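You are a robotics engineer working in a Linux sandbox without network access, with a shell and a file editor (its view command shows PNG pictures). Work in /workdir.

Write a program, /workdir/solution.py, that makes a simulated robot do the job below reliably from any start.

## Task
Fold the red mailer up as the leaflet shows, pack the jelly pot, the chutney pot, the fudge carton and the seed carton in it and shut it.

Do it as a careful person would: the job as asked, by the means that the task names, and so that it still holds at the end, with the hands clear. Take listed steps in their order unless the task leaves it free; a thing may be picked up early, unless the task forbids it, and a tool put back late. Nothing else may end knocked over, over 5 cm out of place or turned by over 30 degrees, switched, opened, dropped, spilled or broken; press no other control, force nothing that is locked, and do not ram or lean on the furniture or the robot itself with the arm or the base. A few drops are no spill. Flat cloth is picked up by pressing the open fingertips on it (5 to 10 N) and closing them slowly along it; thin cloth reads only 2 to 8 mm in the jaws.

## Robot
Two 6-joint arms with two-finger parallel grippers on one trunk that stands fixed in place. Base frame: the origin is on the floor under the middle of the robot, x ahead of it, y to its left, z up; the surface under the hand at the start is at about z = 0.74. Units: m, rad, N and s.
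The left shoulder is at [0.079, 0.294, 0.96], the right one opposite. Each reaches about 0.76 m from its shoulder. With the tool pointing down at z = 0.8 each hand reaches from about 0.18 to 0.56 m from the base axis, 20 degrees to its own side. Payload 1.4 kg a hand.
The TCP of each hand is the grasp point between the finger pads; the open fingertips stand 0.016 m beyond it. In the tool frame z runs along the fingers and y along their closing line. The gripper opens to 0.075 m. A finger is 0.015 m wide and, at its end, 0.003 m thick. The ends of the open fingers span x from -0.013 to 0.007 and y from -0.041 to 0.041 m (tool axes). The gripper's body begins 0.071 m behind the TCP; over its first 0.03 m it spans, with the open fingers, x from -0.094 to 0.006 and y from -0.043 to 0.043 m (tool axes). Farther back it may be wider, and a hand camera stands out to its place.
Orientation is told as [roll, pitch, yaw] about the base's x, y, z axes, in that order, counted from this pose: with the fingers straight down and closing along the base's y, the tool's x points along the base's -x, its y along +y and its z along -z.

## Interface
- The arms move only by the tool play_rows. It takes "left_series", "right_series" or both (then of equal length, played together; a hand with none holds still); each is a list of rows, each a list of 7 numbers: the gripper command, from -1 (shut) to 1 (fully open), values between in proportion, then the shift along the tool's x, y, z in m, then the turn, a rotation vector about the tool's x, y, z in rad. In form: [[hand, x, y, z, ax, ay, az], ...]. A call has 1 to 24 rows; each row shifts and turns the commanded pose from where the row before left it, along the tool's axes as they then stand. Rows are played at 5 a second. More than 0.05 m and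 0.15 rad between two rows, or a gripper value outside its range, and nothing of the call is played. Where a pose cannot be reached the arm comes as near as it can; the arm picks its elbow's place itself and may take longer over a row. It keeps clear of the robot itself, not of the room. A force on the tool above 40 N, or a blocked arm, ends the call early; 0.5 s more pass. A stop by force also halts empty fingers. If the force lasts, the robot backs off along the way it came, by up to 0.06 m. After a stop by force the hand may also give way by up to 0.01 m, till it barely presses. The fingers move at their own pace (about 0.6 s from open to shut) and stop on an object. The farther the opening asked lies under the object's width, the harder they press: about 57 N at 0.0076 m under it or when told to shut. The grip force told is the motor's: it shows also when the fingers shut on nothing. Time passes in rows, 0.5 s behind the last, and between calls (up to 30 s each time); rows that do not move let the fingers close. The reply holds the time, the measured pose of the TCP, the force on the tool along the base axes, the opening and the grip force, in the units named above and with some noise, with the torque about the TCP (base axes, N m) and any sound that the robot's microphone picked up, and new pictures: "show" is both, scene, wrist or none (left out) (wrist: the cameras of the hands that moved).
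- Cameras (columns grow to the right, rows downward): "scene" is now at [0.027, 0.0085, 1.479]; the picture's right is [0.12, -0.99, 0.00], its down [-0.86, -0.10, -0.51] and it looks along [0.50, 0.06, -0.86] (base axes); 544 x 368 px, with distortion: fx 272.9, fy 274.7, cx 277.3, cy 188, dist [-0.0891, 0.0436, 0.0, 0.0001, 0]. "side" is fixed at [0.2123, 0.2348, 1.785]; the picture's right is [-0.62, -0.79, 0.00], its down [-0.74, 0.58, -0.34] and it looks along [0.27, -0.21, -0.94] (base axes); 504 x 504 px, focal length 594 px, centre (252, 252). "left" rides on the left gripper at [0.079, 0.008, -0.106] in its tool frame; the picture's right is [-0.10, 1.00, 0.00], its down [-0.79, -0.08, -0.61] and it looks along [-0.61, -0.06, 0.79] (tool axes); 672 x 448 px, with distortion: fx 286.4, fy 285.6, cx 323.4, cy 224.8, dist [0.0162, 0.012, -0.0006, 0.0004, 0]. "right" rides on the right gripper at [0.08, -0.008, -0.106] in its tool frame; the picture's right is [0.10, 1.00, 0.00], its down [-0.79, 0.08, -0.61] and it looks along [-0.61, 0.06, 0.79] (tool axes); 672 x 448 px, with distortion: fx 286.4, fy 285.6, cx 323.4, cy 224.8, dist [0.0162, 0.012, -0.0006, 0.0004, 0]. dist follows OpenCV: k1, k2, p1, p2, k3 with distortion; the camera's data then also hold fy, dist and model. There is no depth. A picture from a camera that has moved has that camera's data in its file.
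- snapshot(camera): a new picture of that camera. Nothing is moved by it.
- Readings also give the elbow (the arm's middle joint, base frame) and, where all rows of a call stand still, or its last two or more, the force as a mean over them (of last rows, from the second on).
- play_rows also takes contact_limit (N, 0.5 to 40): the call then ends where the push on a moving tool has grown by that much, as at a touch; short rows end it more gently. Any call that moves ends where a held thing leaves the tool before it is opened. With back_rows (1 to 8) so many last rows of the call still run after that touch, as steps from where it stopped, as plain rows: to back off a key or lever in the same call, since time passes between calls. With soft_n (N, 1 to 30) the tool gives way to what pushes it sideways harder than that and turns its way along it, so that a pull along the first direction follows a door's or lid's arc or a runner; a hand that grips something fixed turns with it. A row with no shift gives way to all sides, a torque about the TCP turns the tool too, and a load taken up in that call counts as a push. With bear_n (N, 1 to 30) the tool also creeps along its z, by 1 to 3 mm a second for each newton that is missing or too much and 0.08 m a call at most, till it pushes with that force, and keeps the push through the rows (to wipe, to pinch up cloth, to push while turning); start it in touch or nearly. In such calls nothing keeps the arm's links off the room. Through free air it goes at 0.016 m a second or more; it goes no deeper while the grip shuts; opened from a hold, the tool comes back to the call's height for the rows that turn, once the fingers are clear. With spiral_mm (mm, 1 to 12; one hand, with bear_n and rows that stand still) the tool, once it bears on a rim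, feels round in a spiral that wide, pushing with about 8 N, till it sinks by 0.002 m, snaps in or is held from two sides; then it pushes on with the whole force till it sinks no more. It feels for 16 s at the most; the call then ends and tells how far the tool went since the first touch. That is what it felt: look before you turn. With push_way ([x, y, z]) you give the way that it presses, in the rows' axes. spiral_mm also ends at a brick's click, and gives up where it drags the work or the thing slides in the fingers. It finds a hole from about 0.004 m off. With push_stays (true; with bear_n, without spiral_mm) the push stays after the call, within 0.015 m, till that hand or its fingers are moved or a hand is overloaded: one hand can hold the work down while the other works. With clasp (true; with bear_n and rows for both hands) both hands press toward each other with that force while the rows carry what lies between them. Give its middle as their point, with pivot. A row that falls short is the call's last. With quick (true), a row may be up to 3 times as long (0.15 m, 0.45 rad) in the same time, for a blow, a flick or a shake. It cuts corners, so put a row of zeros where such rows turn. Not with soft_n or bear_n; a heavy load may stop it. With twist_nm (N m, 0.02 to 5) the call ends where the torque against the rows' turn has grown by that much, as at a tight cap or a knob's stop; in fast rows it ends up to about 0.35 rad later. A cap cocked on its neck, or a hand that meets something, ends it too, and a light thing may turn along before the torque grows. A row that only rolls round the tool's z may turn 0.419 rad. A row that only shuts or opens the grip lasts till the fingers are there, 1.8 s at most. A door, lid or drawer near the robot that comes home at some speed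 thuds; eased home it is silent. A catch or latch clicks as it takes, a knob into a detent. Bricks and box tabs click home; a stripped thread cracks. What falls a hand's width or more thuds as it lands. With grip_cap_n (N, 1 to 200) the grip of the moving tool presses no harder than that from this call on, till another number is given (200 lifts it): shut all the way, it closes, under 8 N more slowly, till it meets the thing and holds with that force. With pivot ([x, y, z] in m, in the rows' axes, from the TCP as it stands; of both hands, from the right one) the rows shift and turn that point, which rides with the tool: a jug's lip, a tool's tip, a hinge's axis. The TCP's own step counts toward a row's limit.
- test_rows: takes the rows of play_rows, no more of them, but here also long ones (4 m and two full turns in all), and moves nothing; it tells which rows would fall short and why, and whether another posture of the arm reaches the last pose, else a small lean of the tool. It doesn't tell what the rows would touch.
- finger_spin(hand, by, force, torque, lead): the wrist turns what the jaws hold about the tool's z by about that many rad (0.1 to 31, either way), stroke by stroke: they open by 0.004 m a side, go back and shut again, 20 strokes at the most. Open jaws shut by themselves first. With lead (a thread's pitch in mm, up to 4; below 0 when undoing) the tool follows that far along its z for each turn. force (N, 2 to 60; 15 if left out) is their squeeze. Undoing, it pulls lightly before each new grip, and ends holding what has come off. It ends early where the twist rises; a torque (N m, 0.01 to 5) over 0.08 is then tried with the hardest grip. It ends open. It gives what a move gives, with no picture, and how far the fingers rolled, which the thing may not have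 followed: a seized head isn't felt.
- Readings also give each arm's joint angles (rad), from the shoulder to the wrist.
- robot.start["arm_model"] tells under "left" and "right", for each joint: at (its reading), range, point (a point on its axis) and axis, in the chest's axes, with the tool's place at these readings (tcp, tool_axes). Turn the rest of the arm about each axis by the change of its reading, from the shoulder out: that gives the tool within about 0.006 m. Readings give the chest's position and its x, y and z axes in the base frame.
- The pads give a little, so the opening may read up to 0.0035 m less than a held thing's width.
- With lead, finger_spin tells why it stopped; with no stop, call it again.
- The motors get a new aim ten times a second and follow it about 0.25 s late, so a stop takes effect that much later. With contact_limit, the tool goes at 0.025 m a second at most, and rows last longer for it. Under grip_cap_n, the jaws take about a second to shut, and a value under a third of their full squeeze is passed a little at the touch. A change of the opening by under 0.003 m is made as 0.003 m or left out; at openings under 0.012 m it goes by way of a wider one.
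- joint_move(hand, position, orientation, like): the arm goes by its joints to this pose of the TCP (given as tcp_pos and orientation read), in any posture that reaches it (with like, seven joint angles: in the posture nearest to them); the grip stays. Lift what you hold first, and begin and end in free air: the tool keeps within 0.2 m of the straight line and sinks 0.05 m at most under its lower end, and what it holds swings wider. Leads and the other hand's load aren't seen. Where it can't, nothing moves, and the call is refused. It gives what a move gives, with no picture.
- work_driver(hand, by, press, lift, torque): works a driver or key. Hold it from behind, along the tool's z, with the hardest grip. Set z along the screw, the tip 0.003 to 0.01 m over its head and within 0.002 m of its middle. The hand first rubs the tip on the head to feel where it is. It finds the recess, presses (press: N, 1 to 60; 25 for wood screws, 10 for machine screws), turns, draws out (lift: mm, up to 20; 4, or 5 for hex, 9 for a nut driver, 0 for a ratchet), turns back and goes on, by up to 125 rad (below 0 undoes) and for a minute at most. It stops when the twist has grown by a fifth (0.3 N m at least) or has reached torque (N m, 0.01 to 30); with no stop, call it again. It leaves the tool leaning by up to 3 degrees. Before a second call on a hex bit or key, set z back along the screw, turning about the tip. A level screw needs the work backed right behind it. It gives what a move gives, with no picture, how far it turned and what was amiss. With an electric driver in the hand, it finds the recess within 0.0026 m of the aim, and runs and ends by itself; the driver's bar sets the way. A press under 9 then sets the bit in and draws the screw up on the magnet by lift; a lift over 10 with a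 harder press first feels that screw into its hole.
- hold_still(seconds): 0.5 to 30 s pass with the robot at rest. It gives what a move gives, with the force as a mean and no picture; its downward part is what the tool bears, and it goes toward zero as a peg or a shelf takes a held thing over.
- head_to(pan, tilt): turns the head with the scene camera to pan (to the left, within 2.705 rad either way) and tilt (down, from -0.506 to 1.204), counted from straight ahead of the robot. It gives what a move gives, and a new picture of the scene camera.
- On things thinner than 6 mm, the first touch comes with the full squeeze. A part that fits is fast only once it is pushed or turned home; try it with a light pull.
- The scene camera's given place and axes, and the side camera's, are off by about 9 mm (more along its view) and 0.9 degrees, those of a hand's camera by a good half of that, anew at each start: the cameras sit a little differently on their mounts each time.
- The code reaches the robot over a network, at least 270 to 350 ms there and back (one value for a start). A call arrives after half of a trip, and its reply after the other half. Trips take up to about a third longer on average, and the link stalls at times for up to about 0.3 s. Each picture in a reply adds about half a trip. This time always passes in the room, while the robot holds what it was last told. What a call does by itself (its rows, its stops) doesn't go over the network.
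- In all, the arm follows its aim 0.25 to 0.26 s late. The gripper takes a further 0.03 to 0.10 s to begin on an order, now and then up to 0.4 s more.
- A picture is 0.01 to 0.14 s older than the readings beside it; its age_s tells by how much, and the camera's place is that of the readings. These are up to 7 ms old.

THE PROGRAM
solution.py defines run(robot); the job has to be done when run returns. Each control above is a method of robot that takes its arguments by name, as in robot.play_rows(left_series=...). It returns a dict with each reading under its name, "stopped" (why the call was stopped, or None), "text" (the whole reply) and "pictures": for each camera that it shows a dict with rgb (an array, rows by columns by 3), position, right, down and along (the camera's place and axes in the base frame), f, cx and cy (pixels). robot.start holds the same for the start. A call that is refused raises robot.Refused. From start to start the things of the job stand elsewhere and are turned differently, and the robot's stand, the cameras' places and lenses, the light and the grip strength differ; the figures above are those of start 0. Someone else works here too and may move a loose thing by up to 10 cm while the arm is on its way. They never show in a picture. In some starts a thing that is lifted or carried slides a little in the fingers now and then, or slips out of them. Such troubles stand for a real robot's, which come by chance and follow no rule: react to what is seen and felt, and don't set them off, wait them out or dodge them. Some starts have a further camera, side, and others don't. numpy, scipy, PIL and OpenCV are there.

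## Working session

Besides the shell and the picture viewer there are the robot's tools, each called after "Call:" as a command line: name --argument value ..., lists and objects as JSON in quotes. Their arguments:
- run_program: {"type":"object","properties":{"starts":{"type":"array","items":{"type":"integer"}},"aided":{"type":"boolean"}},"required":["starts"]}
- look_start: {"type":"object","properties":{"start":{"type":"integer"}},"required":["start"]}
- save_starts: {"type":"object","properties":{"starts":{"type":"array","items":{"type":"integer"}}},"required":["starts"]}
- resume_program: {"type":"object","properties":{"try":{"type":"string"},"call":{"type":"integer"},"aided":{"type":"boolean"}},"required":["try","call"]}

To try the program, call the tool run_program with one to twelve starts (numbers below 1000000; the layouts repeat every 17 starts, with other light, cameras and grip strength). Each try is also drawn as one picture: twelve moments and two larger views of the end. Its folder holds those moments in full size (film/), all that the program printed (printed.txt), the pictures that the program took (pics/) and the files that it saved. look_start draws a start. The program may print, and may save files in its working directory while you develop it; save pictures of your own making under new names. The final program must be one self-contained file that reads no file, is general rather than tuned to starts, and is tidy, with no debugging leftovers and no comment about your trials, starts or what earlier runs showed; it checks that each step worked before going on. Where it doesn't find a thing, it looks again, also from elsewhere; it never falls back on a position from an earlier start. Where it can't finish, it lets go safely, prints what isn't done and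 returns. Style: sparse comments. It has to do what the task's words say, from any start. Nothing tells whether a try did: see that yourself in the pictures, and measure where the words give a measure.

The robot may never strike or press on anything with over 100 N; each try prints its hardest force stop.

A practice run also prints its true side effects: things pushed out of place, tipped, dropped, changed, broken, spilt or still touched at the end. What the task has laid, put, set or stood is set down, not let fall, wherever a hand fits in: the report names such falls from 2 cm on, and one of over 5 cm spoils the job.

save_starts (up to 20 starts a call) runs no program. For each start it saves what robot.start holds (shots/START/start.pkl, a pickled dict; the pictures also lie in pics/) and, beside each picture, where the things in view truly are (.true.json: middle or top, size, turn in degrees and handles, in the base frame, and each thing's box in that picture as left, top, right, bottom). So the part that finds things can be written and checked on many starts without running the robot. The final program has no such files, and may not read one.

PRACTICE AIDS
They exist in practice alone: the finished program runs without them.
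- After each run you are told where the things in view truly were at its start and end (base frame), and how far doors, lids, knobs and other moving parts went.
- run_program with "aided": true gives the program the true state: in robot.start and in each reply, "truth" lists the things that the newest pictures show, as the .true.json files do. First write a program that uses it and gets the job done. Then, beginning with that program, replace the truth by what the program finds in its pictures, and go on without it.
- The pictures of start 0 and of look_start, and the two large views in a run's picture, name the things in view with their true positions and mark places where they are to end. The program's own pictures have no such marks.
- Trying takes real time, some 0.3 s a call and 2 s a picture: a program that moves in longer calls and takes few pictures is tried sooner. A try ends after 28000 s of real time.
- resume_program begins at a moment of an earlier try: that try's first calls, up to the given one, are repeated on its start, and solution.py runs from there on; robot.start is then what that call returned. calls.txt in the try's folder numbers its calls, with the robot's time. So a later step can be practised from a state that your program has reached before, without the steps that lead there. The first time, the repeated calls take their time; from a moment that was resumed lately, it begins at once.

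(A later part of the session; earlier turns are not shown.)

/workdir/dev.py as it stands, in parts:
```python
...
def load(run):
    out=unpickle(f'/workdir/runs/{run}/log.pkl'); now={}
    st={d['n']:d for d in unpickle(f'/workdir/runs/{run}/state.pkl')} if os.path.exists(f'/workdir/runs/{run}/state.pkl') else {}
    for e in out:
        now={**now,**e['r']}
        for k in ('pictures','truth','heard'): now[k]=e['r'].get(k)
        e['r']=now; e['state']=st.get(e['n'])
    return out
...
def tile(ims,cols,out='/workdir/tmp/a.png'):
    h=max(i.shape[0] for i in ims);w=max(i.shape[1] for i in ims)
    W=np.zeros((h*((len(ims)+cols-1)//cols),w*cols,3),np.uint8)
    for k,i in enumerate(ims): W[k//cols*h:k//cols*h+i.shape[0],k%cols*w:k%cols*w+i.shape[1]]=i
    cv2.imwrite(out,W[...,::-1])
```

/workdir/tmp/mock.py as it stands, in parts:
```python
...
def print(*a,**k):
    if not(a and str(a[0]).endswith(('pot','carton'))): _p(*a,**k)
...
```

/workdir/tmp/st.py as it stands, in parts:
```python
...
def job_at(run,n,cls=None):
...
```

```bash
cd /workdir && cat dev.py tmp/st.py tmp/looks.py tmp/sub.py tmp/m3.py tmp/hist.py; ls runs/065_start1 | head -20
```

```text
import pickle, sys, time, types, os
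for _f in os.environ.get('SRC','kin model track scene motion plan').split():
    exec(open(f'/workdir/src/{_f}.py').read())
np.set_printoptions(precision=2,suppress=True,linewidth=200)
def unpickle(f):
    out=[]
    with open(f,'rb') as f:
        while f.peek(1): out.append(pickle.load(f))
    return out
def load(run):
    out=unpickle(f'/workdir/runs/{run}/log.pkl'); now={}
    st={d['n']:d for d in unpickle(f'/workdir/runs/{run}/state.pkl')} if os.path.exists(f'/workdir/runs/{run}/state.pkl') else {}
    for e in out:
        now={**now,**e['r']}
        for k in ('pictures','truth','heard'): now[k]=e['r'].get(k)
        e['r']=now; e['state']=st.get(e['n'])
    return out
def arms_of(e):
    a=Arms(types.SimpleNamespace(start=e['r']))
    if e.get('state'): a.lead=e['state']['arms'][2]
    return a
def views_of(e):
    a=arms_of(e); out=[View(c,p,a) for c,p in (e['r'].get('pictures') or {}).items()]
    for v in out: v.n=e['n']
    return out
AB={'front wall':'front','back wall':'back','lid':'lid','tuck flap':'tuck'}
for a,n in(('right','R'),('left','L')):
    AB.update({f'{a} front ear':'fear'+n,f'{a} back ear':'bear'+n,f'{a} outer wall':'outer'+n,f'{a} wall top':'top'+n,f'{a} inner wall':'inner'+n,f'{a} lid wing':'wing'+n})
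def truth(T,old=None):
    ang=dict(old.ang) if old else {}; m=old
    for t in T or []:
        if t['name']=='red mailer': m=Mailer(vec(*t['centre'][:2],.74),t['yaw'])
        elif 'now' in t: ang[AB[t['name'][11:]]]=t['now']
    return Mailer(m.o,m.yaw,ang)
def reset():
    for o in OFF.values(): o[:]=0
def draw(v,m,sc=1):
    im=cv2.resize(v.rgb,None,fx=sc,fy=sc,interpolation=cv2.INTER_CUBIC)
    F=frames(m.ang); eye=m.local(v.p)
    for c in cv2.findContours(v.blind.astype(np.uint8),cv2.RETR_LIST,cv2.CHAIN_APPROX_NONE)[0]: cv2.polylines(im,[(c*sc).astype(np.int32)],True,(0,120,255),1)
    for p in visible_edges(v,m,ALL)[2]:
        if np.abs(p).max()<2000: cv2.circle(im,tuple(((p+.5)*sc).astype(int)),1,(255,255,0),-1)
    if getattr(v,'edges',None) and 'miss' in v.edges:
        for p,r in zip(v.edges['px'],v.edges['miss']): cv2.circle(im,tuple(((p+.5)*sc).astype(int)),1,(0,255,0) if abs(r)<1.5 else (255,0,255),-1)
    return im
def tile(ims,cols,out='/workdir/tmp/a.png'):
    h=max(i.shape[0] for i in ims);w=max(i.shape[1] for i in ims)
    W=np.zeros((h*((len(ims)+cols-1)//cols),w*cols,3),np.uint8)
    for k,i in enumerate(ims): W[k//cols*h:k//cols*h+i.shape[0],k%cols*w:k%cols*w+i.shape[1]]=i
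    cv2.imwrite(out,W[...,::-1])
import os
os.environ['SRC']='kin model track scene motion plan job goods drag fold walls pack lid'
exec(open('/workdir/dev.py').read())
def say(*a,**k): pass
def unplain(v):
    if isinstance(v, tuple) and v and isinstance(v[0], str) and v[0] in ('Mailer', 'Table'):
        o = object.__new__(globals()[v[0]]); o.__dict__.update(v[1]); return o
    return v
_logs={}
def job_at(run,n,cls=None):
    if run not in _logs: _logs[run]=load(run)
    e=[e for e in _logs[run] if e['n']==n][-1]; d=e['state']
    for c in OFF: OFF[c][:]=d['off'][c]
    j=(cls or LAST)(types.SimpleNamespace(start=e['r']))
    j.arms.aim,j.arms.sent,j.arms.lead,j.arms.gap=d['arms']
    for k,v in d['job'].items(): setattr(j,k,unplain(v))
    j.T=d['T']
    return j
LAST=[globals()[n] for n in ('Folding','Walls','Packing','Closing') if n in globals()][-1]
exec(open('/workdir/tmp/st.py').read())
def looks(run):
    """Each recorded look: n, expectation, prior box, truth, views."""
    L=_logs.setdefault(run,load(run)); out=[]
    for d in unpickle(f'/workdir/runs/{run}/state.pkl'):
        if 'look' in d:
            for c in OFF: OFF[c][:]=d['off'][c]
            es=[]
            for e in reversed([e for e in L if e['n']<=d['n']]):
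                if e['call']!='snapshot': break
                es.append(e)
                if 'scene' in e['r']['pictures']: break
            out.append(types.SimpleNamespace(n=d['n'],free=d['look'],others=d.get('others',()),fresh=d.get('fresh'),prior=unplain(d.get('prior') or d['job']['box']),truth=unplain(d['truth']),es=es[::-1],off=d['off'],job=d['job']))
    return out
def views(l):
    for c in OFF: OFF[c][:]=l.off[c]
    return [v for e in l.es for v in views_of(e)]
if __name__=="__main__":
    LL=looks(sys.argv[1]); ims=[]
    for l in LL:
        if str(l.n) in sys.argv[2:]:
            V_=views(l)
            for v in V_:
                im=draw(v,l.truth,2 if v.name=='scene' else 1)
                if v.name=='scene':
                    c=(v.project(l.truth.o[None]+UP*.04)[0]*2).astype(int); im=cv2.resize(im[max(0,c[1]-130):c[1]+110,c[0]-180:c[0]+180],(540,360))
                else: im=cv2.resize(im,(540,360),interpolation=cv2.INTER_AREA)
                ims.append(im)
            ims+=[np.zeros((360,540,3),np.uint8)]*(3-len(V_))
    if ims: tile(ims,3)
def sub(f,*pairs):
    s=open('/workdir/src/'+f).read()
    for a,b in pairs:
        assert s.count(a)==1,(f,a,s.count(a)); s=s.replace(a,b)
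    open('/workdir/src/'+f,'w').write(s)
exec(open('/workdir/dev.py').read())
L=load(sys.argv[1])
for e in L:
    if int(sys.argv[2])<=e['n']<=int(sys.argv[3]) and e['call']!='snapshot':
        r=e['r']; h=sys.argv[4]
        T={t['name']:t for t in r.get('truth') or []}; t=T.get(sys.argv[5]) if len(sys.argv)>5 else None
        print(e['n'],r['t'],np.round(np.array(r[h+'_tcp_pos'])*1e3),np.round(r[h+'_orientation'],2),r[h+'_contact_force'],r[h+'_finger_gap'],r[h+'_finger_force'],np.round(np.degrees(r[h+'_joint angles'])),t and (t['centre'],t['yaw'],t['tilt']))
# hist.py RUN name... : fresh true angles over time
exec(open('/workdir/dev.py').read())
L=unpickle(f'/workdir/runs/{sys.argv[1]}/log.pkl'); 
if isinstance(L[0],list): L=L[0]
names=[a for a in sys.argv[2:] if not a.isdigit()]; rng=[int(a) for a in sys.argv[2:] if a.isdigit()] or [0,9999]
for name in names:
    last=None; out=[]
    for e in L:
        for t in e['r'].get('truth') or []:
            if 'now' in t and AB[t['name'][11:]]==name and (last is None or abs(t['now']-last)>.35) and rng[0]<=e['n']<=rng[1]:
                last=t['now']; out.append(f"{e['n']}@{e['r'].get('t',0):.0f}:{last:.1f}")
    print(name,' '.join(out))
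calls.txt
film
film.png
log.pkl
log.txt
mark_1.2.pkl
mark_1044.1.pkl
mark_110.7.pkl
mark_234.7.pkl
mark_282.6.pkl
mark_533.2.pkl
mark_584.8.pkl
mark_688.3.pkl
mark_792.1.pkl
mark_879.6.pkl
mark_947.8.pkl
pics
printed.txt
solution.py
state.pkl
```

```bash
cd /workdir && cat > tmp/p1.py <<'E'
exec(open('/workdir/tmp/st.py').read())
ims=[]
for run,ns in (('065_start1',(611,615,631,635)),('065_start6',(577,581,596,600)),('065_start6',(634,638,652,656))):
    L=load(run)
    for n in ns:
        e=min((e for e in L if e['call']=='snapshot' and 'scene' not in e['r']['pictures']),key=lambda e:abs(e['n']-n)); print(e['n'],end=' ')
        ims.append(cv2.resize(np.asarray(list(e['r']['pictures'].values())[0]['rgb']),(480,320),interpolation=cv2.INTER_AREA))
tile(ims,4)
E
python3 tmp/p1.py
```

```text
611 615 631 635 577 581 596 600 634 638 652 656 
```

View /workdir/tmp/a.png

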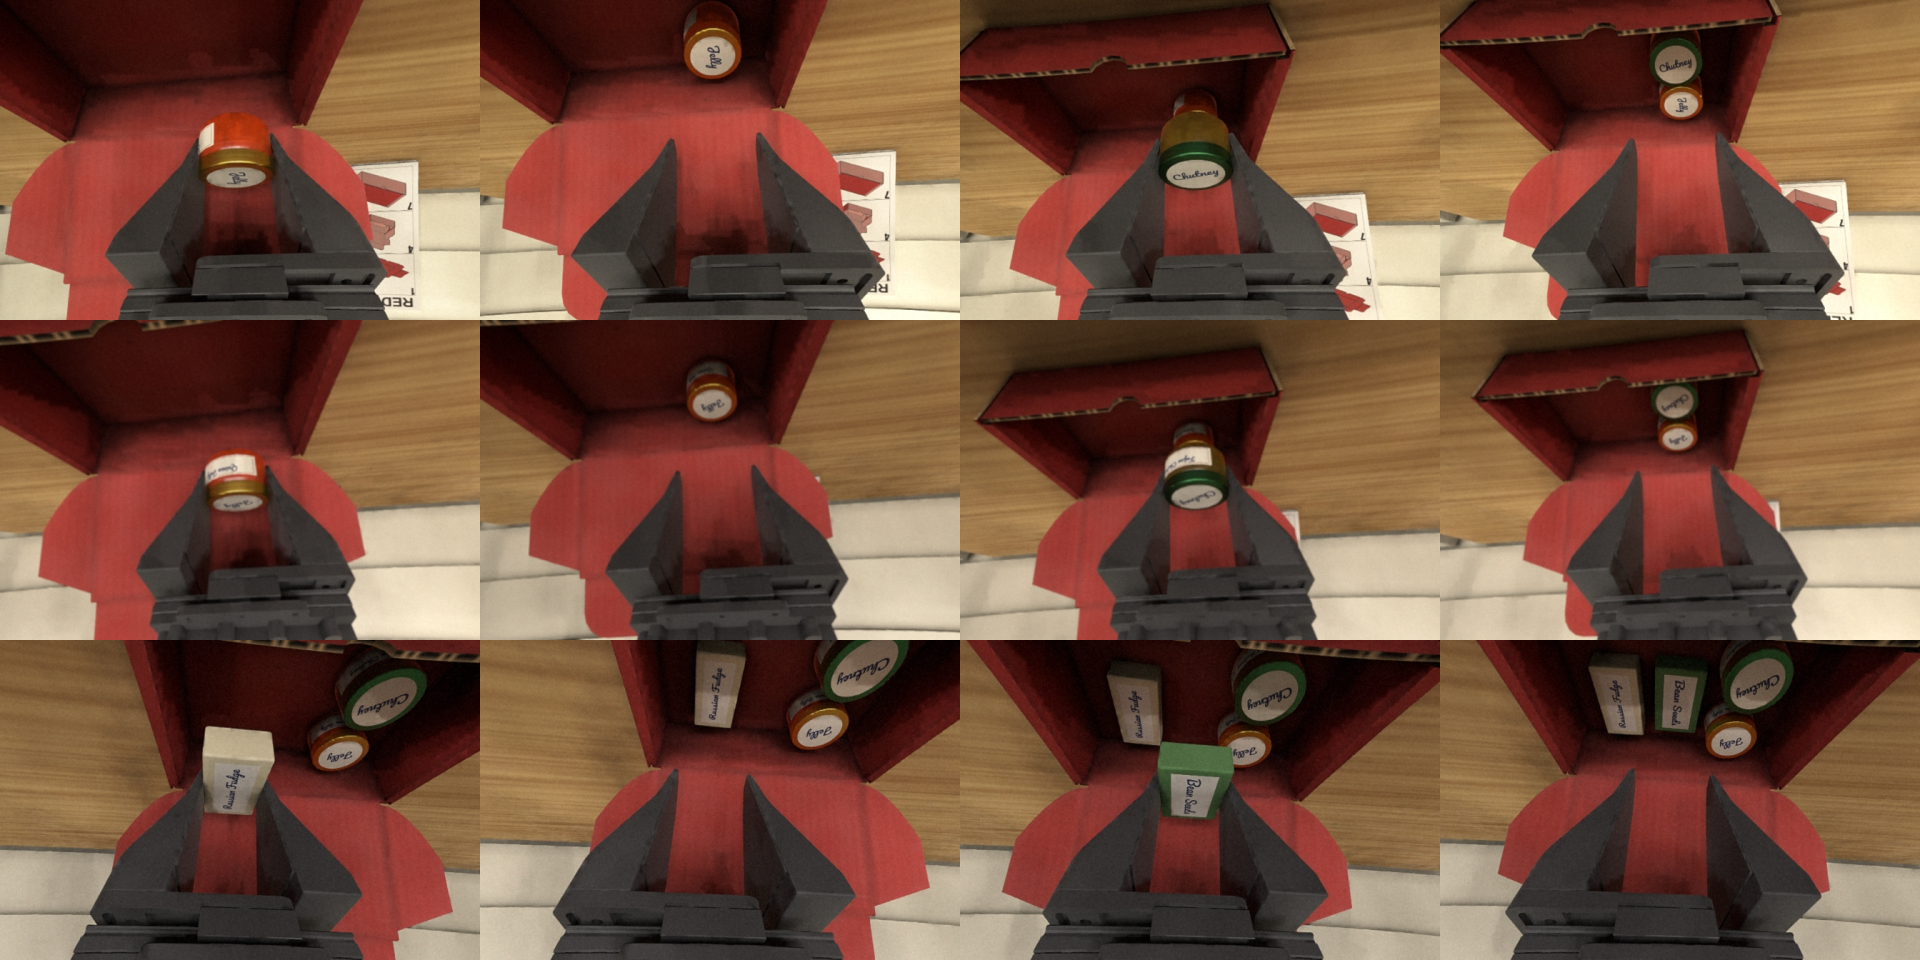

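```bash
cd /workdir && for s in 3 4 5 6 11 16; do echo "--- $s"; ./lg 065_start$s room drag | grep -v "^ File\|^ ~\|^blank\|^ f()\|^ act()\|^ self\." | cut -c1-190| head -50; done
```

```text
--- 3
== room@58
seed carton miss 1.0194101 [-0.011 -0.018 0 ] 6 43 20
Trying again: the seed carton is no longer where it was
 at <lambda>:1263 park:1248 take:1171
 look#69 d[0 0] y0.1 sh0.73 0s 
seed carton miss 0.16069138 [-0.001 -0.003 0 ] 0 32 20
#78 gripped r[90 -325 4] F[-1 -0.1 3 ] g38 |  
seed carton in hand 0.2612039 [0.002 -0.002 0 ]
#84 down r[-8 -388 5] F[0.7 -0.3 -2.6] g38 |  
fudge carton miss 0.07960069 [-0.004 -0.003 0 ] 2 49 20
#96 gripped r[-39 -265 5] F[-0.2 -0.2 0.3] g34 |  
fudge carton in hand 0.15803587 [0 0 0]
#100 down r[-92 -451 7] F[0.8 -1.3 -4.5] g34 |  
chutney pot miss 0.098579764 [0 0.003 0 ] 0 -7.468100748425153 10
#110 gripped l[24 333 6] F[-0.4 0.3 6.3] g43 |  
chutney pot in hand 0.16648969 [0.008 0.001 0 ]
#116 down l[122 501 11] F[-0 -0.1 -0.6] g43 |  
jelly pot miss 0.15506056 [-0.004 0 0 ] 0 -5.095231191904531 -30
#127 gripped l[-87 322 11] F[0.4 0.1 0.6] g43 |  
 >>#128 ['stopped in row 3 (left hand): the held thing left the tool; the commanded pose is now the measured one']
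Trying again: stopped in row 3 (left hand): the held thing left the tool
 at <lambda>:1263 park:1248 take:1183 move:780 play:762
 look#135 d[0 0] y0.1 sh0.73 0s 
Traceback (most recent call last):
<run_path>.Trouble: the jelly pot cannot be gripped where it is

cal@1 room@58 FAILED #137 Trouble('the jelly pot cannot be gripped where it is') | again [62, 128] wrong [] t 248 real 270 
--- 4
== room@58
chutney pot miss 0.08442843 [0.001 0.003 0 ] 0 8.581240900943365 20
#65 gripped l[-190 244 6] F[-0.5 -0.3 2.3] g44 |  
chutney pot in hand 0.41398317 [0.005 0.011 0 ]
#70 down l[-262 289 10] F[-0.3 -0.1 0.2] g44 |  
seed carton miss 0.16199186 [0.003 0 0 ] 0 62 20
#82 gripped r[188 -269 4] F[0.1 0.1 -0.3] g38 |  
seed carton in hand 0.27464145 [0 0 0]
#86 down r[262 -447 6] F[1 0.3 -2.9] g38 |  
fudge carton miss 0.07115686 [0.016 -0.005 0 ] 0 341 47
 >>#98 ['stopped in row 4 (right hand): the force on the tool passed its limit at 40 N (the readings are from after the stop); the commanded pose is now the me']
Trying again: stopped in row 4 (right hand): the force on the tool passed its limit at 40 N (the readings are from after the stop)
 at <lambda>:1263 park:1248 take:1178 move:780 play:762
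 look#106 d[-0 0] y-0.1 sh0.75 0s 
fudge carton miss 0.06716025 [0.015 -0.004 0 ] 0 341 47
#116 gripped r[331 -60 9] F[-0.6 -0.3 0.3] g34 |  
fudge carton in hand 0.23566842 [-0.003 -0.001 0 ]
 >>#121 ['stopped in row 5 (right hand): the force on the tool passed its limit at 40 N (the readings are from after the stop); the commanded pose is now the me']
Trying again: stopped in row 5 (right hand): the force on the tool passed its limit at 40 N (the readings are from after the stop)
 at <lambda>:1263 park:1249 carry:1204 move:780 play:762
 look#131 d[-0 0] y-0.1 sh0.75 0s 
fudge carton miss 0.06340194 [0.012 -0.004 0 ] 0 341 47
 >>#140 ['stopped in row 4 (right hand): the force on the tool passed its limit at 40 N (the readings are from after the stop); the commanded pose is now the me']
Trying again: stopped in row 4 (right hand): the force on the tool passed its limit at 40 N (the readings are from after the stop)
 at <lambda>:1263 park:1248 take:1178 move:780 play:762
 look#148 d[-0 0] y-0.1 sh0.75 0s 
fudge carton miss 0.06341857 [0.014 -0.004 0 ] 0 341 47
#158 gripped r[327 -59 9] F[-0.5 -0.3 0.4] g34 |  
fudge carton in hand 0.22981983 [0 0 0]
#163 down r[361 -400 10] F[2.8 1.1 -4.1] g34 |  
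== drag@169
--- 5
== room@58
chutney pot miss 0.084147096 [0 0 0] 0 -5.287376788328249 20
#65 gripped l[-378 143 8] F[-0.1 -0 0.4] g44 |  
chutney pot in hand 0.18988061 [0 0.007 0 ]
#71 down l[-569 164 11] F[0.1 0.6 -2.5] g44 |  
jelly pot miss 0.13198173 [-0.001 0 0 ] 0 -19.107125196495602 20
#83 gripped l[-256 138 10] F[0.3 0.4 -0.8] g44 |  
 >>#85 ['stopped in row 1 (left hand): the held thing left the tool; the commanded pose is now the measured one']
Trying again: stopped in row 1 (left hand): the held thing left the tool
 at <lambda>:1263 park:1249 carry:1197 travel:989 move:780 play:762
 look#92 d[-0 -0] y-0.1 sh0.79 0s 
jelly pot miss 0.12533608 [-0.001 -0.001 0 ] 0 -19.22518532535109 20
#101 gripped l[-257 136 9] F[-0.8 -0.7 3.9] g44 |  
jelly pot in hand 0.1246264 [0.001 0.008 0 ]
#106 down l[-531 255 12] F[-0.2 -0.1 -0.6] g44 |  
== drag@112
--- 6
== room@58
fudge carton miss 0.07292044 [0.002 -0.004 0 ] 2 32 20
#66 gripped r[258 -271 4] F[0.1 0.2 -0.5] g34 |  
fudge carton in hand 0.1537796 [0.001 0 0 ]
#71 down r[140 -396 5] F[0.6 -0.1 -1.5] g34 |  
seed carton miss 0.19606012 [-0.001 0 0 ] 2 64 20
#81 gripped r[36 -197 4] F[-0.4 -0.2 1.8] g38 |  
seed carton in hand 0.28927547 [-0.001 -0 0 ]
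#86 down r[245 -390 7] F[0.4 -0.1 -0.9] g38 |  
chutney pot miss 0.10473603 [0.004 0.004 0 ] 0 -11.053958989350454 20
#98 gripped l[125 283 4] F[-0.2 -0.1 1.4] g43 |  
chutney pot in hand 0.47695643 [-0.008 -0.014 0 ]
#104 down l[-111 473 24] F[2.3 1.9 -9.4] g43 |  
Trying again: the chutney pot does not go down
 at <lambda>:1263 park:1249 carry:1209
 look#113 d[-0 0] y-0.0 sh0.74 0s 
chutney pot miss 0.100221545 [0.002 0.003 0 ] 0 -10.930216372309951 20
#122 gripped l[132 283 6] F[-0 -0 0.4] g43 |  
chutney pot in hand 0.2352545 [0.01 0.007 0 ]
#127 down l[-125 460 8] F[-0.3 -0 1 ] g43 |  
== drag@133
--- 11
== room@58
jelly pot miss 0.17765439 [-0.004 0 0 ] 0 1.4613100908815053 -30
#67 gripped l[-194 -87 14] F[-0.1 0.1 0.3] g43 |  
jelly pot in hand 0.13910371 [0.001 -0.001 0 ]
#72 down l[-360 -10 17] F[-0.1 0.3 -0.4] g43 |  
seed carton miss 0.16210562 [0.001 0 0 ] -1 8 0
#83 gripped r[413 -51 4] F[-0.2 -0 0.6] g38 |  
 >>#84 ['stopped in row 3 (right hand): the held thing left the tool; the commanded pose is now the measured one']
Trying again: stopped in row 3 (right hand): the held thing left the tool
 at <lambda>:1263 park:1248 take:1183 move:780 play:762
 look#91 d[-0 0] y-0.2 sh0.78 0s 
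seed carton miss 0.17922989 [0 -0.001 0 ] 0 6 0
#99 gripped r[400 -53 4] F[-0.1 0.1 0.7] g38 |  
seed carton in hand 0.22993651 [0 0.001 0 ]
#104 down r[564 36 8] F[0.1 0.3 -1.4] g38 |  
chutney pot miss 0.08031976 [0.004 0.003 0 ] 0 -5.314545669944647 20
#116 gripped l[-135 243 8] F[0.2 -0.6 1.5] g43 |  
chutney pot in hand 0.21620458 [-0.003 0.01 0 ]
#122 down l[-356 113 11] F[-0 0.2 -1.3] g43 |  
fudge carton miss 0.1576047 [0 0.001 0 ] 4 37 20
#134 gripped r[312 1 5] F[-0.1 -0.3 -0.1] g34 |  
fudge carton in hand 0.17227343 [0 0 0]
#139 down r[594 142 11] F[0.2 0.6 -1.9] g34 |  
== drag@145
--- 16
== room@58
jelly pot miss 0.8087009 [0.012 0.02 0 ] 0 -9.577666975276312 -30
Trying again: the jelly pot is no longer where it was
 at <lambda>:1263 park:1248 take:1171
 look#69 d[0 0] y0.0 sh0.73 0s 
fudge carton miss 0.077836275 [0 -0.01 0 ] 2 266 20
#78 gripped r[363 53 5] F[0 0.1 0.5] g34 |  
fudge carton in hand 0.15480953 [0 0 0]
#82 down r[413 202 6] F[0.4 1.5 -4.7] g34 |  
jelly pot miss 0.10722351 [-0.004 0.003 0 ] 0 -1.9525090493993016 -30
#94 gripped l[-274 -139 10] F[-0.2 -0.4 0 ] g43 |  
jelly pot in hand 0.174319 [0 -0.001 0 ]
#99 down l[-483 -119 14] F[-0.3 0.1 -0.3] g43 |  
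seed carton miss 0.18828568 [0.003 -0.001 0 ] 0 69 20
#109 gripped r[245 142 4] F[0.2 -0.1 -0.4] g38 |  
seed carton in hand 0.2639372 [0 0 0]
#113 down r[390 301 6] F[0.1 0.8 -2.5] g38 |  
== drag@119
```

```bash
cd /workdir && python3 tmp/m3.py 065_start3 120 137 left 'jelly pot'; echo; python3 tmp/m3.py 065_start4 93 125 right 'fudge carton'; python3 tmp/m3.py 065_start4 136 165 right 'fudge carton'; echo; python3 tmp/m3.py 065_start6 96 110 left 'chutney pot'; python3 - <<'E'
exec(open('/workdir/tmp/st.py').read())
for r,n in (('065_start3',136),('065_start4',97)):
    j=job_at(r,n); print(j.table.__dict__, j.goods, j.box.o, j.box.yaw)
E
```

```text
122 224.3 [230. 237. 825.] [-0.02  0.49 -0.15] [0.3, 0.1, 1.0] 0.0725 0.0 [ 15.  29.   0. 118.  61.  86.   6.] ([0.228, 0.238, 0.756], -139.0, 0)
124 225.9 [227. 236. 810.] [-0.02  0.49 -0.16] [0.6, 0.2, 3.2] 0.0725 0.1 [ 15.  31.   0. 119.  57.  85.   6.] ([0.228, 0.238, 0.756], -139.0, 0)
125 227.2 [227. 236. 807.] [-0.02  0.5  -0.15] [-1.9, 0.5, 1.2] 0.0725 0.0 [ 15.  32.   0. 119.  57.  85.   6.] ([0.228, 0.238, 0.756], -139.0, 0)
126 228.9 [227. 234. 763.] [-0.02  0.51 -0.15] [-0.5, 1.0, 2.0] 0.0725 0.0 [ 16.  41.   0. 119.  49.  85.   6.] ([0.228, 0.238, 0.756], -139.0, 0)
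127 232.6 [226. 234. 761.] [-0.02  0.51 -0.15] [-0.3, 1.0, 0.2] 0.0434 15.8 [ 16.  41.   0. 120.  48.  85.   6.] ([0.228, 0.237, 0.756], -139.0, 0)
128 236.2 [228. 235. 788.] [-0.03  0.5  -0.15] [0.5, 0.1, 1.3] 0.0139 0.0 [ 15.  36.   0. 119.  53.  85.   6.] ([0.231, 0.238, 0.756], -130.0, 0)
129 238.9 [230. 240. 826.] [-0.01  0.49 -0.15] [-0.3, -0.8, -3.2] 0.0715 0.2 [ 15.  29.   0. 118.  61.  86.   5.] ([0.213, 0.212, 0.756], -132.0, 0)
130 240.2 [230. 240. 836.] [-0.01  0.49 -0.16] [-0.2, -0.3, -1.8] 0.0715 0.1 [ 15.  27.   0. 118.  63.  87.   5.] ([0.213, 0.212, 0.756], -132.0, 0)
131 241.4 [230. 240. 836.] [-0.01  0.49 -0.16] [0.3, 0.0, -2.1] 0.0715 0.2 [ 15.  27.   0. 118.  63.  87.   5.] ([0.213, 0.212, 0.756], -132.0, 0)
132 242.7 [230. 240. 836.] [-0.01  0.49 -0.16] [-0.5, -0.4, -1.4] 0.0715 0.0 [ 15.  27.   0. 118.  63.  87.   5.] ([0.213, 0.212, 0.756], -132.0, 0)
133 246.8 [239. 538. 974.] [ 0.04 -0.22  0.99] [1.6, -0.7, -2.0] 0.0715 0.0 [-52.   3.   0. 102.  62.  93.   5.] ([0.213, 0.212, 0.756], -132.0, 0)
134 248.3 [239. 538. 974.] [ 0.04 -0.22  0.99] [0.1, 0.4, -2.4] 0.0715 0.0 [-52.   3.   0. 102.  62.  93.   5.] ([0.213, 0.212, 0.756], -132.0, 0)

93 174.5 [ 677. -188.  816.] [-0.02 -0.79 -0.3 ] [-3.1, -0.9, 0.7] 0.0619 0.1 [ 15.  65.   0.  51.  24. 113.  24.] ([0.686, -0.193, 0.75], 161.0, 0)
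95 176.2 [ 693. -191.  802.] [-0.03 -0.8  -0.29] [-11.9, -2.5, 0.3] 0.0619 0.0 [ 14.  71.   0.  42.  26. 113.  23.] ([0.686, -0.193, 0.75], 161.0, 0)
96 177.4 [ 694. -201.  800.] [-0.03 -0.8  -0.3 ] [-1.8, -0.6, 1.5] 0.0619 0.0 [ 13.  71.   0.  42.  26. 113.  23.] ([0.686, -0.193, 0.75], 161.0, 0)
97 178.7 [ 688. -198.  790.] [-0.04 -0.78 -0.29] [4.1, 0.3, -0.9] 0.0619 0.1 [ 14.  71.   0.  44.  25. 113.  23.] ([0.686, -0.193, 0.75], 161.0, 0)
98 180.3 [ 688. -196.  755.] [-0.04 -0.78 -0.29] [6.3, 2.2, 0.0] 0.0619 0.1 [ 14.  74.   0.  45.  21. 113.  23.] ([0.686, -0.193, 0.75], 161.0, 0)
99 181.6 [ 688. -196.  755.] [-0.04 -0.78 -0.29] [6.4, 1.0, 0.2] 0.0619 0.1 [ 14.  74.   0.  45.  21. 113.  23.] ([0.686, -0.193, 0.75], 161.0, 0)
100 182.8 [ 688. -196.  755.] [-0.04 -0.78 -0.29] [5.2, 0.5, 0.0] 0.0619 0.0 [ 14.  74.   0.  45.  21. 113.  23.] ([0.686, -0.193, 0.75], 161.0, 0)
101 185.2 [ 673. -186.  808.] [-0.03 -0.78 -0.29] [-3.9, -1.3, -0.6] 0.0619 0.0 [ 15.  65.   0.  52.  24. 113.  24.] ([0.686, -0.193, 0.75], 161.0, 0)
102 186.4 [ 671. -185.  809.] [-0.03 -0.77 -0.28] [5.4, 0.9, -1.4] 0.0619 0.1 [ 15.  64.   0.  52.  25. 113.  24.] ([0.686, -0.193, 0.75], 161.0, 0)
103 187.9 [ 671. -185.  810.] [-0.03 -0.77 -0.28] [4.4, 1.4, -2.1] 0.0619 0.0 [ 15.  64.   0.  52.  25. 113.  24.] ([0.686, -0.193, 0.75], 161.0, 0)
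104 193.6 [ 256. -537.  978.] [-0.03 -0.21 -0.99] [3.6, -4.0, 1.4] 0.0619 0.1 [-50.   6.   0.  98.  64.  93.   7.] ([0.686, -0.193, 0.75], 161.0, 0)
105 195.1 [ 236. -531.  981.] [-0.02 -0.19 -1.02] [1.5, -1.6, 0.3] 0.0619 0.2 [-52.   4.   0. 100.  66.  92.   6.] ([0.686, -0.193, 0.75], 161.0, 0)
109 203.0 [ 669. -216.  830.] [-0.05 -0.77 -0.31] [-8.7, -2.6, 0.7] 0.0619 0.1 [ 12.  61.   0.  55.  26. 113.  23.] ([0.686, -0.193, 0.75], 161.0, 0)
110 204.4 [ 674. -188.  821.] [-0.03 -0.8  -0.29] [-5.9, -2.5, 0.9] 0.0619 0.0 [ 15.  63.   0.  53.  23. 114.  24.] ([0.686, -0.193, 0.75], 161.0, 0)
112 206.0 [ 690. -189.  806.] [-0.04 -0.81 -0.29] [-12.5, -3.4, 0.5] 0.0619 0.1 [ 14.  69.   0.  44.  25. 114.  23.] ([0.686, -0.193, 0.75], 161.0, 0)
113 207.3 [ 692. -200.  798.] [-0.03 -0.79 -0.3 ] [-3.9, -0.9, 0.5] 0.0619 0.1 [ 13.  71.   0.  43.  26. 112.  23.] ([0.686, -0.193, 0.75], 161.0, 0)
114 208.6 [ 691. -197.  798.] [-0.03 -0.79 -0.29] [1.1, 0.1, 0.8] 0.0619 0.1 [ 14.  70.   0.  43.  26. 113.  23.] ([0.686, -0.193, 0.75], 161.0, 0)
115 210.2 [ 689. -194.  754.] [-0.03 -0.79 -0.29] [-1.5, -1.2, 3.9] 0.0616 0.1 [ 14.  74.   0.  47.  19. 113.  23.] ([0.686, -0.193, 0.75], 161.0, 0)
116 213.9 [ 690. -193.  754.] [-0.03 -0.8  -0.29] [-1.2, -0.8, 4.2] 0.0338 10.1 [ 14.  74.   0.  46.  19. 113.  23.] ([0.686, -0.193, 0.75], 161.0, 0)
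117 215.4 [ 682. -195.  757.] [-0.06 -0.76 -0.27] [3.6, 1.5, -4.0] 0.0338 10.0 [ 14.  74.   0.  46.  23. 113.  23.] ([0.677, -0.195, 0.752], 161.0, 3)
118 219.7 [ 487. -470.  769.] [-0.03 -0.76 -0.34] [4.2, 0.4, -1.9] 0.0338 10.0 [-21.  36.   0. 121. -20.  90.  -1.] ([0.483, -0.468, 0.766], 158.0, 2)
119 221.0 [ 492. -472.  774.] [-0.03 -0.79 -0.34] [3.1, -1.3, -2.3] 0.0338 10.5 [-21.  35.   0. 121. -22.  90.  -1.] ([0.487, -0.469, 0.772], 158.0, 0)
121 223.4 [ 494. -472.  752.] [-0.03 -0.8  -0.34] [0.3, -0.5, -1.0] 0.0338 10.3 [-21.  40.   0. 121. -27.  91.  -1.] ([0.49, -0.47, 0.75], 158.0, 0)
122 224.6 [ 485. -467.  764.] [-0.03 -0.74 -0.34] [-2.0, -0.5, -3.8] 0.0338 9.9 [-21.  36.   0. 121. -19.  91.  -1.] ([0.48, -0.466, 0.761], 158.0, 4)
123 230.2 [ 682. -192.  757.] [-0.06 -0.75 -0.27] [4.0, 1.1, -0.8] 0.0338 10.2 [ 14.  74.   0.  44.  24. 113.  23.] ([0.677, -0.192, 0.752], 161.0, 3)
124 231.4 [ 682. -192.  756.] [-0.06 -0.75 -0.27] [-1.5, -1.2, 0.6] 0.0338 10.0 [ 14.  74.   0.  44.  24. 113.  23.] ([0.677, -0.192, 0.752], 161.0, 3)
125 232.7 [ 682. -192.  756.] [-0.06 -0.75 -0.27] [-1.7, -1.4, 1.1] 0.0338 10.0 [ 14.  74.   0.  44.  24. 113.  23.] ([0.677, -0.192, 0.752], 161.0, 3)
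137 256.6 [ 688. -187.  804.] [-0.02 -0.8  -0.3 ] [-5.7, -0.8, -0.2] 0.0616 0.0 [ 15.  69.   0.  46.  25. 114.  24.] ([0.684, -0.19, 0.75], 161.0, 0)
138 257.8 [ 689. -195.  799.] [-0.03 -0.8  -0.3 ] [0.6, 0.7, 1.6] 0.0616 0.2 [ 14.  69.   0.  46.  24. 113.  23.] ([0.684, -0.19, 0.75], 161.0, 0)
139 259.1 [ 686. -192.  795.] [-0.04 -0.79 -0.29] [-1.2, -0.1, 0.5] 0.0616 0.0 [ 14.  70.   0.  46.  25. 113.  23.] ([0.684, -0.19, 0.75], 161.0, 0)
140 260.8 [ 684. -192.  755.] [-0.04 -0.78 -0.28] [3.6, 1.0, 1.0] 0.0616 0.1 [ 14.  73.   0.  48.  19. 113.  23.] ([0.684, -0.19, 0.75], 161.0, 0)
141 262.1 [ 684. -192.  755.] [-0.04 -0.78 -0.28] [1.6, 0.5, 1.2] 0.0616 0.0 [ 14.  73.   0.  48.  19. 113.  23.] ([0.684, -0.19, 0.75], 161.0, 0)
142 263.3 [ 684. -192.  755.] [-0.04 -0.78 -0.28] [2.2, -0.7, 0.3] 0.0616 0.0 [ 14.  73.   0.  48.  19. 113.  23.] ([0.684, -0.19, 0.75], 161.0, 0)
143 265.6 [ 676. -185.  818.] [-0.03 -0.8  -0.29] [-1.0, -0.8, -0.7] 0.0616 0.1 [ 15.  64.   0.  52.  23. 114.  24.] ([0.684, -0.19, 0.75], 161.0, 0)
144 266.8 [ 672. -186.  818.] [-0.04 -0.79 -0.28] [0.3, 0.2, -2.3] 0.0616 0.1 [ 15.  64.   0.  52.  25. 114.  24.] ([0.684, -0.19, 0.75], 161.0, 0)
145 268.3 [ 672. -186.  818.] [-0.04 -0.79 -0.28] [-0.6, -0.6, -1.9] 0.0616 0.0 [ 15.  64.   0.  52.  25. 114.  24.] ([0.684, -0.19, 0.75], 161.0, 0)
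146 274.0 [ 258. -536.  974.] [-0.02 -0.2  -0.98] [-1.3, 1.4, -2.2] 0.0616 0.1 [-50.   7.   0.  98.  64.  92.   7.] ([0.684, -0.19, 0.75], 161.0, 0)
147 275.4 [ 239. -533.  977.] [-0.01 -0.18 -1.02] [1.7, -2.2, 2.2] 0.0616 0.0 [-52.   5.   0. 100.  65.  92.   6.] ([0.684, -0.19, 0.75], 161.0, 0)
151 283.5 [ 672. -212.  830.] [-0.03 -0.78 -0.31] [-11.7, -2.8, 0.7] 0.0616 0.1 [ 13.  61.   0.  54.  25. 113.  23.] ([0.684, -0.19, 0.75], 161.0, 0)
152 284.9 [ 676. -183.  821.] [-0.02 -0.8  -0.3 ] [-6.4, -2.0, 0.7] 0.0616 0.1 [ 15.  64.   0.  52.  24. 114.  24.] ([0.684, -0.19, 0.75], 161.0, 0)
154 286.6 [ 691. -185.  807.] [-0.02 -0.81 -0.3 ] [-9.6, -2.5, 0.9] 0.0616 0.0 [ 15.  70.   0.  44.  25. 114.  23.] ([0.684, -0.19, 0.75], 161.0, 0)
155 287.8 [ 689. -196.  797.] [-0.04 -0.79 -0.3 ] [0.0, -0.2, 0.7] 0.0616 0.3 [ 14.  70.   0.  45.  25. 113.  23.] ([0.684, -0.19, 0.75], 161.0, 0)
156 289.1 [ 687. -193.  795.] [-0.04 -0.79 -0.29] [0.7, -0.2, 0.7] 0.0616 0.1 [ 14.  70.   0.  45.  25. 113.  23.] ([0.684, -0.19, 0.75], 161.0, 0)
157 290.7 [ 686. -192.  754.] [-0.04 -0.79 -0.29] [-3.3, -2.0, 2.6] 0.0616 0.0 [ 14.  74.   0.  48.  18. 113.  23.] ([0.684, -0.19, 0.75], 161.0, 0)
158 294.0 [ 688. -190.  754.] [-0.03 -0.8  -0.29] [0.2, -0.6, 2.5] 0.0338 11.6 [ 14.  74.   0.  47.  19. 114.  23.] ([0.684, -0.191, 0.75], 161.0, 0)
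159 295.4 [ 680. -195.  762.] [-0.07 -0.76 -0.27] [10.2, 3.1, -3.3] 0.0338 11.2 [ 14.  73.   0.  46.  23. 113.  23.] ([0.674, -0.193, 0.756], 161.0, 3)
160 299.8 [ 486. -471.  768.] [-0.03 -0.76 -0.34] [3.2, -0.9, -2.7] 0.0338 11.2 [-22.  36.   0. 121. -20.  90.  -1.] ([0.482, -0.468, 0.765], 158.0, 2)
161 301.1 [ 492. -470.  775.] [-0.03 -0.79 -0.35] [-0.3, -0.7, -2.2] 0.0338 11.3 [-21.  35.   0. 121. -22.  91.  -1.] ([0.487, -0.47, 0.772], 158.0, 1)
163 303.5 [ 495. -471.  752.] [-0.03 -0.8  -0.34] [-2.4, 0.4, 3.0] 0.0338 11.1 [-21.  40.   0. 121. -27.  91.  -1.] ([0.49, -0.47, 0.75], 158.0, 1)
164 305.4 [ 495. -472.  753.] [-0.04 -0.81 -0.34] [1.0, -1.0, -0.1] 0.0426 0.1 [-21.  40.   0. 122. -28.  91.  -1.] ([0.49, -0.47, 0.75], 158.0, 0)
165 306.6 [ 498. -473.  808.] [-0.04 -0.82 -0.34] [2.7, -1.7, -2.9] 0.0426 0.1 [-21.  30.   0. 120. -18.  91.  -1.] ([0.49, -0.47, 0.75], 158.0, 0)

96 174.7 [569. 209. 803.] [-0.03 -0.29 -0.15] [-5.1, 1.3, 1.2] 0.0718 0.1 [10. 58.  0. 57. 48. 89.  1.] ([0.572, 0.205, 0.756], -62.0, 0)
97 176.3 [568. 209. 756.] [-0.03 -0.29 -0.16] [4.7, -0.5, 0.4] 0.0718 0.0 [10. 62.  0. 61. 40. 89.  1.] ([0.572, 0.205, 0.756], -62.0, 0)
98 179.9 [566. 208. 753.] [-0.03 -0.28 -0.16] [-2.3, 0.9, 1.3] 0.0433 15.4 [10. 62.  0. 61. 40. 89.  1.] ([0.573, 0.206, 0.756], -63.0, 0)
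99 181.3 [566. 208. 774.] [-0.03 -0.27 -0.16] [0.5, -0.7, -2.8] 0.0433 15.4 [10. 61.  0. 59. 45. 89.  1.] ([0.571, 0.207, 0.756], -64.0, 0)
100 185.1 [384. 444. 780.] [-0.   -0.27  0.47] [2.9, 0.5, -1.8] 0.0429 14.0 [-24.  28.   0. 117.  19.  90.   3.] ([0.388, 0.449, 0.762], -28.0, 0)
101 186.3 [386. 444. 784.] [-0.02 -0.28  0.46] [1.6, -0.5, -2.5] 0.0429 13.9 [-24.  28.   0. 118.  18.  89.   2.] ([0.39, 0.449, 0.766], -29.0, 1)
102 187.5 [389. 445. 785.] [-0.02 -0.29  0.46] [-0.7, -1.2, -2.6] 0.0429 13.6 [-24.  28.   0. 117.  18.  89.   2.] ([0.393, 0.45, 0.767], -29.0, 2)
104 189.8 [392. 448. 772.] [-0.02 -0.31  0.46] [-2.1, -1.8, 12.0] 0.0429 14.2 [-25.  30.   0. 118.  14.  89.   2.] ([0.397, 0.453, 0.756], -29.0, 0)
105 191.2 [385. 443. 781.] [-0.01 -0.27  0.46] [3.4, 1.4, -3.3] 0.0429 13.9 [-24.  28.   0. 117.  19.  90.   2.] ([0.387, 0.449, 0.764], -29.0, 3)
106 195.2 [566. 208. 777.] [-0.02 -0.27 -0.17] [-4.2, 0.4, -0.2] 0.0429 13.3 [10. 60.  0. 60. 44. 89.  0.] ([0.57, 0.205, 0.76], -65.0, 2)
107 198.0 [570. 206. 828.] [-0.03 -0.32 -0.16] [4.7, -0.3, -0.7] 0.0718 0.1 [10. 55.  0. 58. 48. 88.  1.] ([0.578, 0.204, 0.756], -65.0, 0)
108 199.2 [570. 207. 840.] [-0.03 -0.33 -0.17] [1.1, -0.2, -1.7] 0.0718 0.1 [10. 54.  0. 58. 50. 88.  0.] ([0.578, 0.204, 0.756], -65.0, 0)
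109 200.4 [570. 207. 840.] [-0.03 -0.33 -0.17] [3.0, -0.5, -1.5] 0.0718 0.0 [10. 54.  0. 58. 50. 88.  0.] ([0.578, 0.204, 0.756], -65.0, 0)
110 201.6 [570. 207. 840.] [-0.03 -0.33 -0.17] [2.3, -0.2, -2.2] 0.0718 0.2 [10. 54.  0. 58. 50. 88.  0.] ([0.578, 0.204, 0.756], -65.0, 0)
{'near': np.float64(0.18800000000000008), 'left': np.float64(0.6680000000000013), 'right': np.float64(-0.764), 'foot': array([[ 0.63, -0.28],
       [ 0.64,  0.13]])} {'fudge carton': (array([ 0.33, -0.52,  0.74]), np.int64(139)), 'seed carton': (array([ 0.4 , -0.45,  0.74]), np.int64(156)), 'chutney pot': (array([0.4 , 0.45, 0.74]), 0), 'jelly pot': (array([0.22, 0.24, 0.74]), 0)} [ 0.35 -0.07  0.74] 8.723424150946242
{'near': np.float64(0.29200000000000015), 'left': np.float64(0.7720000000000014), 'right': np.float64(-0.6599999999999999), 'foot': array([[ 0.77, -0.1 ],
       [ 0.78,  0.31]])} {'fudge carton': (array([ 0.68, -0.19,  0.74]), np.int64(161)), 'seed carton': (array([ 0.4 , -0.45,  0.74]), np.int64(156)), 'jelly pot': (array([0.39, 0.52, 0.74]), 0), 'chutney pot': (array([0.48, 0.45, 0.74]), 0)} [0.49 0.06 0.74] -40.329195897155245
```

```bash
cd /workdir && for s in 0 7 1 4 11 6 16; do echo "--- $s"; ./lg 065_start$s lean sideL | grep -v "^ File\|^ ~\|^blank\|^ f()\|^ act()\|^ self\." | cut -c1-210| head -24; done
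```

```text
--- 0
== lean@417
 look#423 d[1 1] y0.4 sh0.69 0s 
#428 pinch r[100 33 39] F[0.1 0.1 0 ] g2 |  front=88 bearR=89 fearL=97
#429 ear held r[98 21 28] F[0.2 0.2 -7.2] g2 | M[-2 -3 2] y1 t0 | 
 look#432 d[1 0] y0.2 sh0.79 0s 
Trying again: the left hand finds no free way
 at lean_lid:1662 travel:987
 look#441 d[-2 1] y0.7 sh0.79 0s 
 look#445 d[-1 1] y0.9 sh0.74 0s 
#450 pinch r[101 26 34] F[0 -0.3 0.2] g2 | M[1 -1 2] y-1 t0 | back=82
#451 ear held r[102 21 29] F[-0.2 1 -9.1] g2 | M[1 -1 2] y-1 t0 | back=89
 look#453 d[2 -1] y0.3 sh0.79 0s 
#457 leant l[-42 111 130] F[-0.1 -0.5 1.2] g0 r[99 24 29] F[-0.3 1.1 -9.3] g2 | M[-17 45 2] y-23 t0 | lid=4 bearR=66
 look#461 d[-26 -149] y23.4 sh0.05 2s lid=7+18 bearR=66+25 WRONG
#464 leant l[-42 112 132] F[0.6 0.8 -0.1] g0 r[115 27 29] F[-0.7 0.8 -9.3] g2 | M[-14 44 2] y-23 t0 | bearR=44 wingR=-3
 look#468 d[-2 1] y-0.2 sh0.61 3s bearR=44+23 WRONG
Traceback (most recent call last):
<run_path>.Trouble: the lid does not lean back

cal@1 room@58 drag@127 ends@151 turn@272 earsR@292 earsL@353 lean@417 FAILED #468 Trouble('the lid does not lean back') | again [432] wrong [461, 468] t 860 real 1317 front=88 back=90 lid=3 fearR=99 bearR=44 wi
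--- 7
== lean@417
 look#423 d[1 2] y0.8 sh0.72 0s 
#428 pinch r[101 30 36] F[0.2 -0.8 2.2] g2 | M[0 0 1] y-1 t0 | front=88 fearL=98
#429 ear held r[99 19 28] F[0.6 -0.7 -5.4] g2 | M[-2 -3 4] y0 t2 | fearR=100 bearR=90
 look#432 d[0 3] y1.0 sh0.67 0s 
Trying again: the left hand finds no free way
 at lean_lid:1662 travel:987
 >>#433 ['the left forearm leant on something, up to 12 N']
 look#441 d[1 2] y0.4 sh0.78 0s 
 look#445 d[1 2] y0.5 sh0.69 0s 
#450 pinch r[101 27 33] F[-0.2 -0.3 0.1] g2 | M[-1 -2 2] y-1 t0 | back=83 fearR=98
#451 ear held r[100 21 26] F[-0.1 0.5 -8.5] g2 | M[-1 -2 2] y-1 t0 | back=90
 look#453 d[1 -1] y-0.1 sh0.79 0s 
#456 leant l[-40 113 127] F[-1.6 -3.6 4 ] g0 r[100 26 26] F[-0.2 0.4 -8.5] g2 | M[-16 47 2] y-24 t0 | lid=5 bearR=66
 look#460 d[56 -89] y24.6 sh0.11 2s lid=7-28 bearR=66+26 WRONG
#463 leant l[-39 114 129] F[-0.1 0.3 0.6] g0 r[115 28 26] F[-0.6 0.5 -9.3] g2 | M[-14 45 2] y-24 t0 | lid=2 bearR=43 wingR=-4
 look#467 d[-0 -0] y0.0 sh0.55 2s bearR=44+23 WRONG
Traceback (most recent call last):
<run_path>.Trouble: the lid does not lean back

cal@1 room@58 drag@132 ends@146 turn@270 earsR@290 earsL@353 lean@417 FAILED #467 Trouble('the lid does not lean back') | again [432] wrong [460, 467] t 835 real 1351 front=88 back=90 lid=2 fearR=98 bearR=44 wi
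--- 1
== lean@429
 look#435 d[1 1] y-0.0 sh0.75 0s 
#438 pinch r[101 32 40] F[-0.3 -0.1 0.2] g2 |  front=88 bearR=90 fearL=98
#439 ear held r[99 21 28] F[0.2 -0.3 -6.5] g2 | M[0 0 2] y1 t1 | 
 look#442 d[-0 2] y0.2 sh0.70 0s 
Trying again: the left hand finds no free way
 at lean_lid:1662 travel:987
 look#451 d[-1 1] y-0.4 sh0.81 0s 
 look#455 d[-1 1] y-0.3 sh0.77 0s 
#460 pinch r[102 27 34] F[-0.1 -1 0.9] g2 | M[2 -1 2] | back=82 lid=6
#461 ear held r[101 21 27] F[-0.1 -0.3 -7 ] g2 |  back=90
 look#463 d[0 -1] y-0.7 sh0.83 0s 
#466 leant l[-36 107 128] F[-0.7 0.7 1 ] g0 r[100 24 27] F[-0.1 -0.4 -7.1] g2 |  lid=-34
 look#470 d[0 0] y-0.1 sh0.81 0s 
== sideL@471
--- 4
== lean@459
 look#465 d[-0 1] y0.7 sh0.72 0s 
#470 pinch r[100 31 39] F[0.1 -0.2 0.5] g2 | M[0 -1 1] y-1 t0 | front=88 bearR=90 fearL=99
#471 ear held r[99 20 28] F[0.3 -0.3 -6.1] g2 | M[-1 -1 2] y0 t1 | 
 look#474 d[0 1] y0.0 sh0.71 0s 
Trying again: the left hand finds no free way
 at lean_lid:1662 travel:987
 look#483 d[0 1] y-0.2 sh0.78 0s 
 look#487 d[-1 2] y0.1 sh0.72 0s 
#491 pinch r[102 25 32] F[0 -0.6 0.8] g2 | M[2 -2 2] | back=82 lid=6 tuck=-1
#492 ear held r[99 19 28] F[0.4 0.1 -7 ] g2 | M[0 -4 3] y1 t1 | back=89 fearR=99
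 look#494 d[-1 1] y0.3 sh0.77 0s 
#497 leant l[-34 106 131] F[0.4 3.5 -1.4] g0 r[102 22 27] F[0.3 -0.8 -6.4] g2 | M[3 1 1] y-1 t0 | lid=-30
 look#501 d[-1 1] y0.0 sh0.78 0s 
== sideL@502
--- 11
== lean@429
 look#435 d[0 0] y-0.2 sh0.73 0s 
#440 pinch r[102 30 37] F[0.1 -0.8 2.1] g2 | M[2 1 2] y-1 t0 | front=88 fearL=97
#441 ear held r[98 19 29] F[0.3 1.5 -7.8] g2 | M[-1 -3 5] y1 t3 | fearR=100 bearR=90
 look#444 d[4 1] y-0.3 sh0.53 2s 
Trying again: the left hand finds no free way
 at lean_lid:1662 travel:987
 look#453 d[-1 0] y-0.2 sh0.74 0s 
== sideL@454
--- 6
== lean@412
 look#418 d[1 -0] y0.4 sh0.66 0s 
#423 pinch r[101 32 39] F[0.1 -0 0.7] g2 |  front=87 bearR=89 fearL=99
#424 ear held r[99 20 27] F[0.6 -1.4 -4.4] g2 | M[0 1 2] y1 t0 | 
 look#427 d[1 -0] y-0.7 sh0.75 0s 
#430 leant l[-34 106 133] F[0.6 4 -1.9] g0 r[99 20 27] F[0.5 -1.3 -5 ] g2 |  back=91 lid=-34
 look#434 d[1 -0] y0.0 sh0.62 0s 
== sideL@435
--- 16
== lean@416
 look#422 d[2 1] y-0.3 sh0.66 0s 
#426 pinch r[99 34 40] F[0.1 0.1 -0 ] g2 | M[-3 1 2] y-1 t0 | bearR=89 fearL=98
#427 ear held r[98 20 27] F[0.1 1.1 -8.7] g2 | M[-3 1 1] y-1 t0 | 
 look#430 d[2 -1] y-0.9 sh0.71 0s 
#434 leant l[-35 105 130] F[-0.2 2.8 -0.7] g0 r[98 23 27] F[0.2 0.7 -8.3] g2 | M[-2 2 1] y1 t0 | back=91 lid=-34
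 look#438 d[2 -2] y-0.7 sh0.68 0s 
== sideL@439
```

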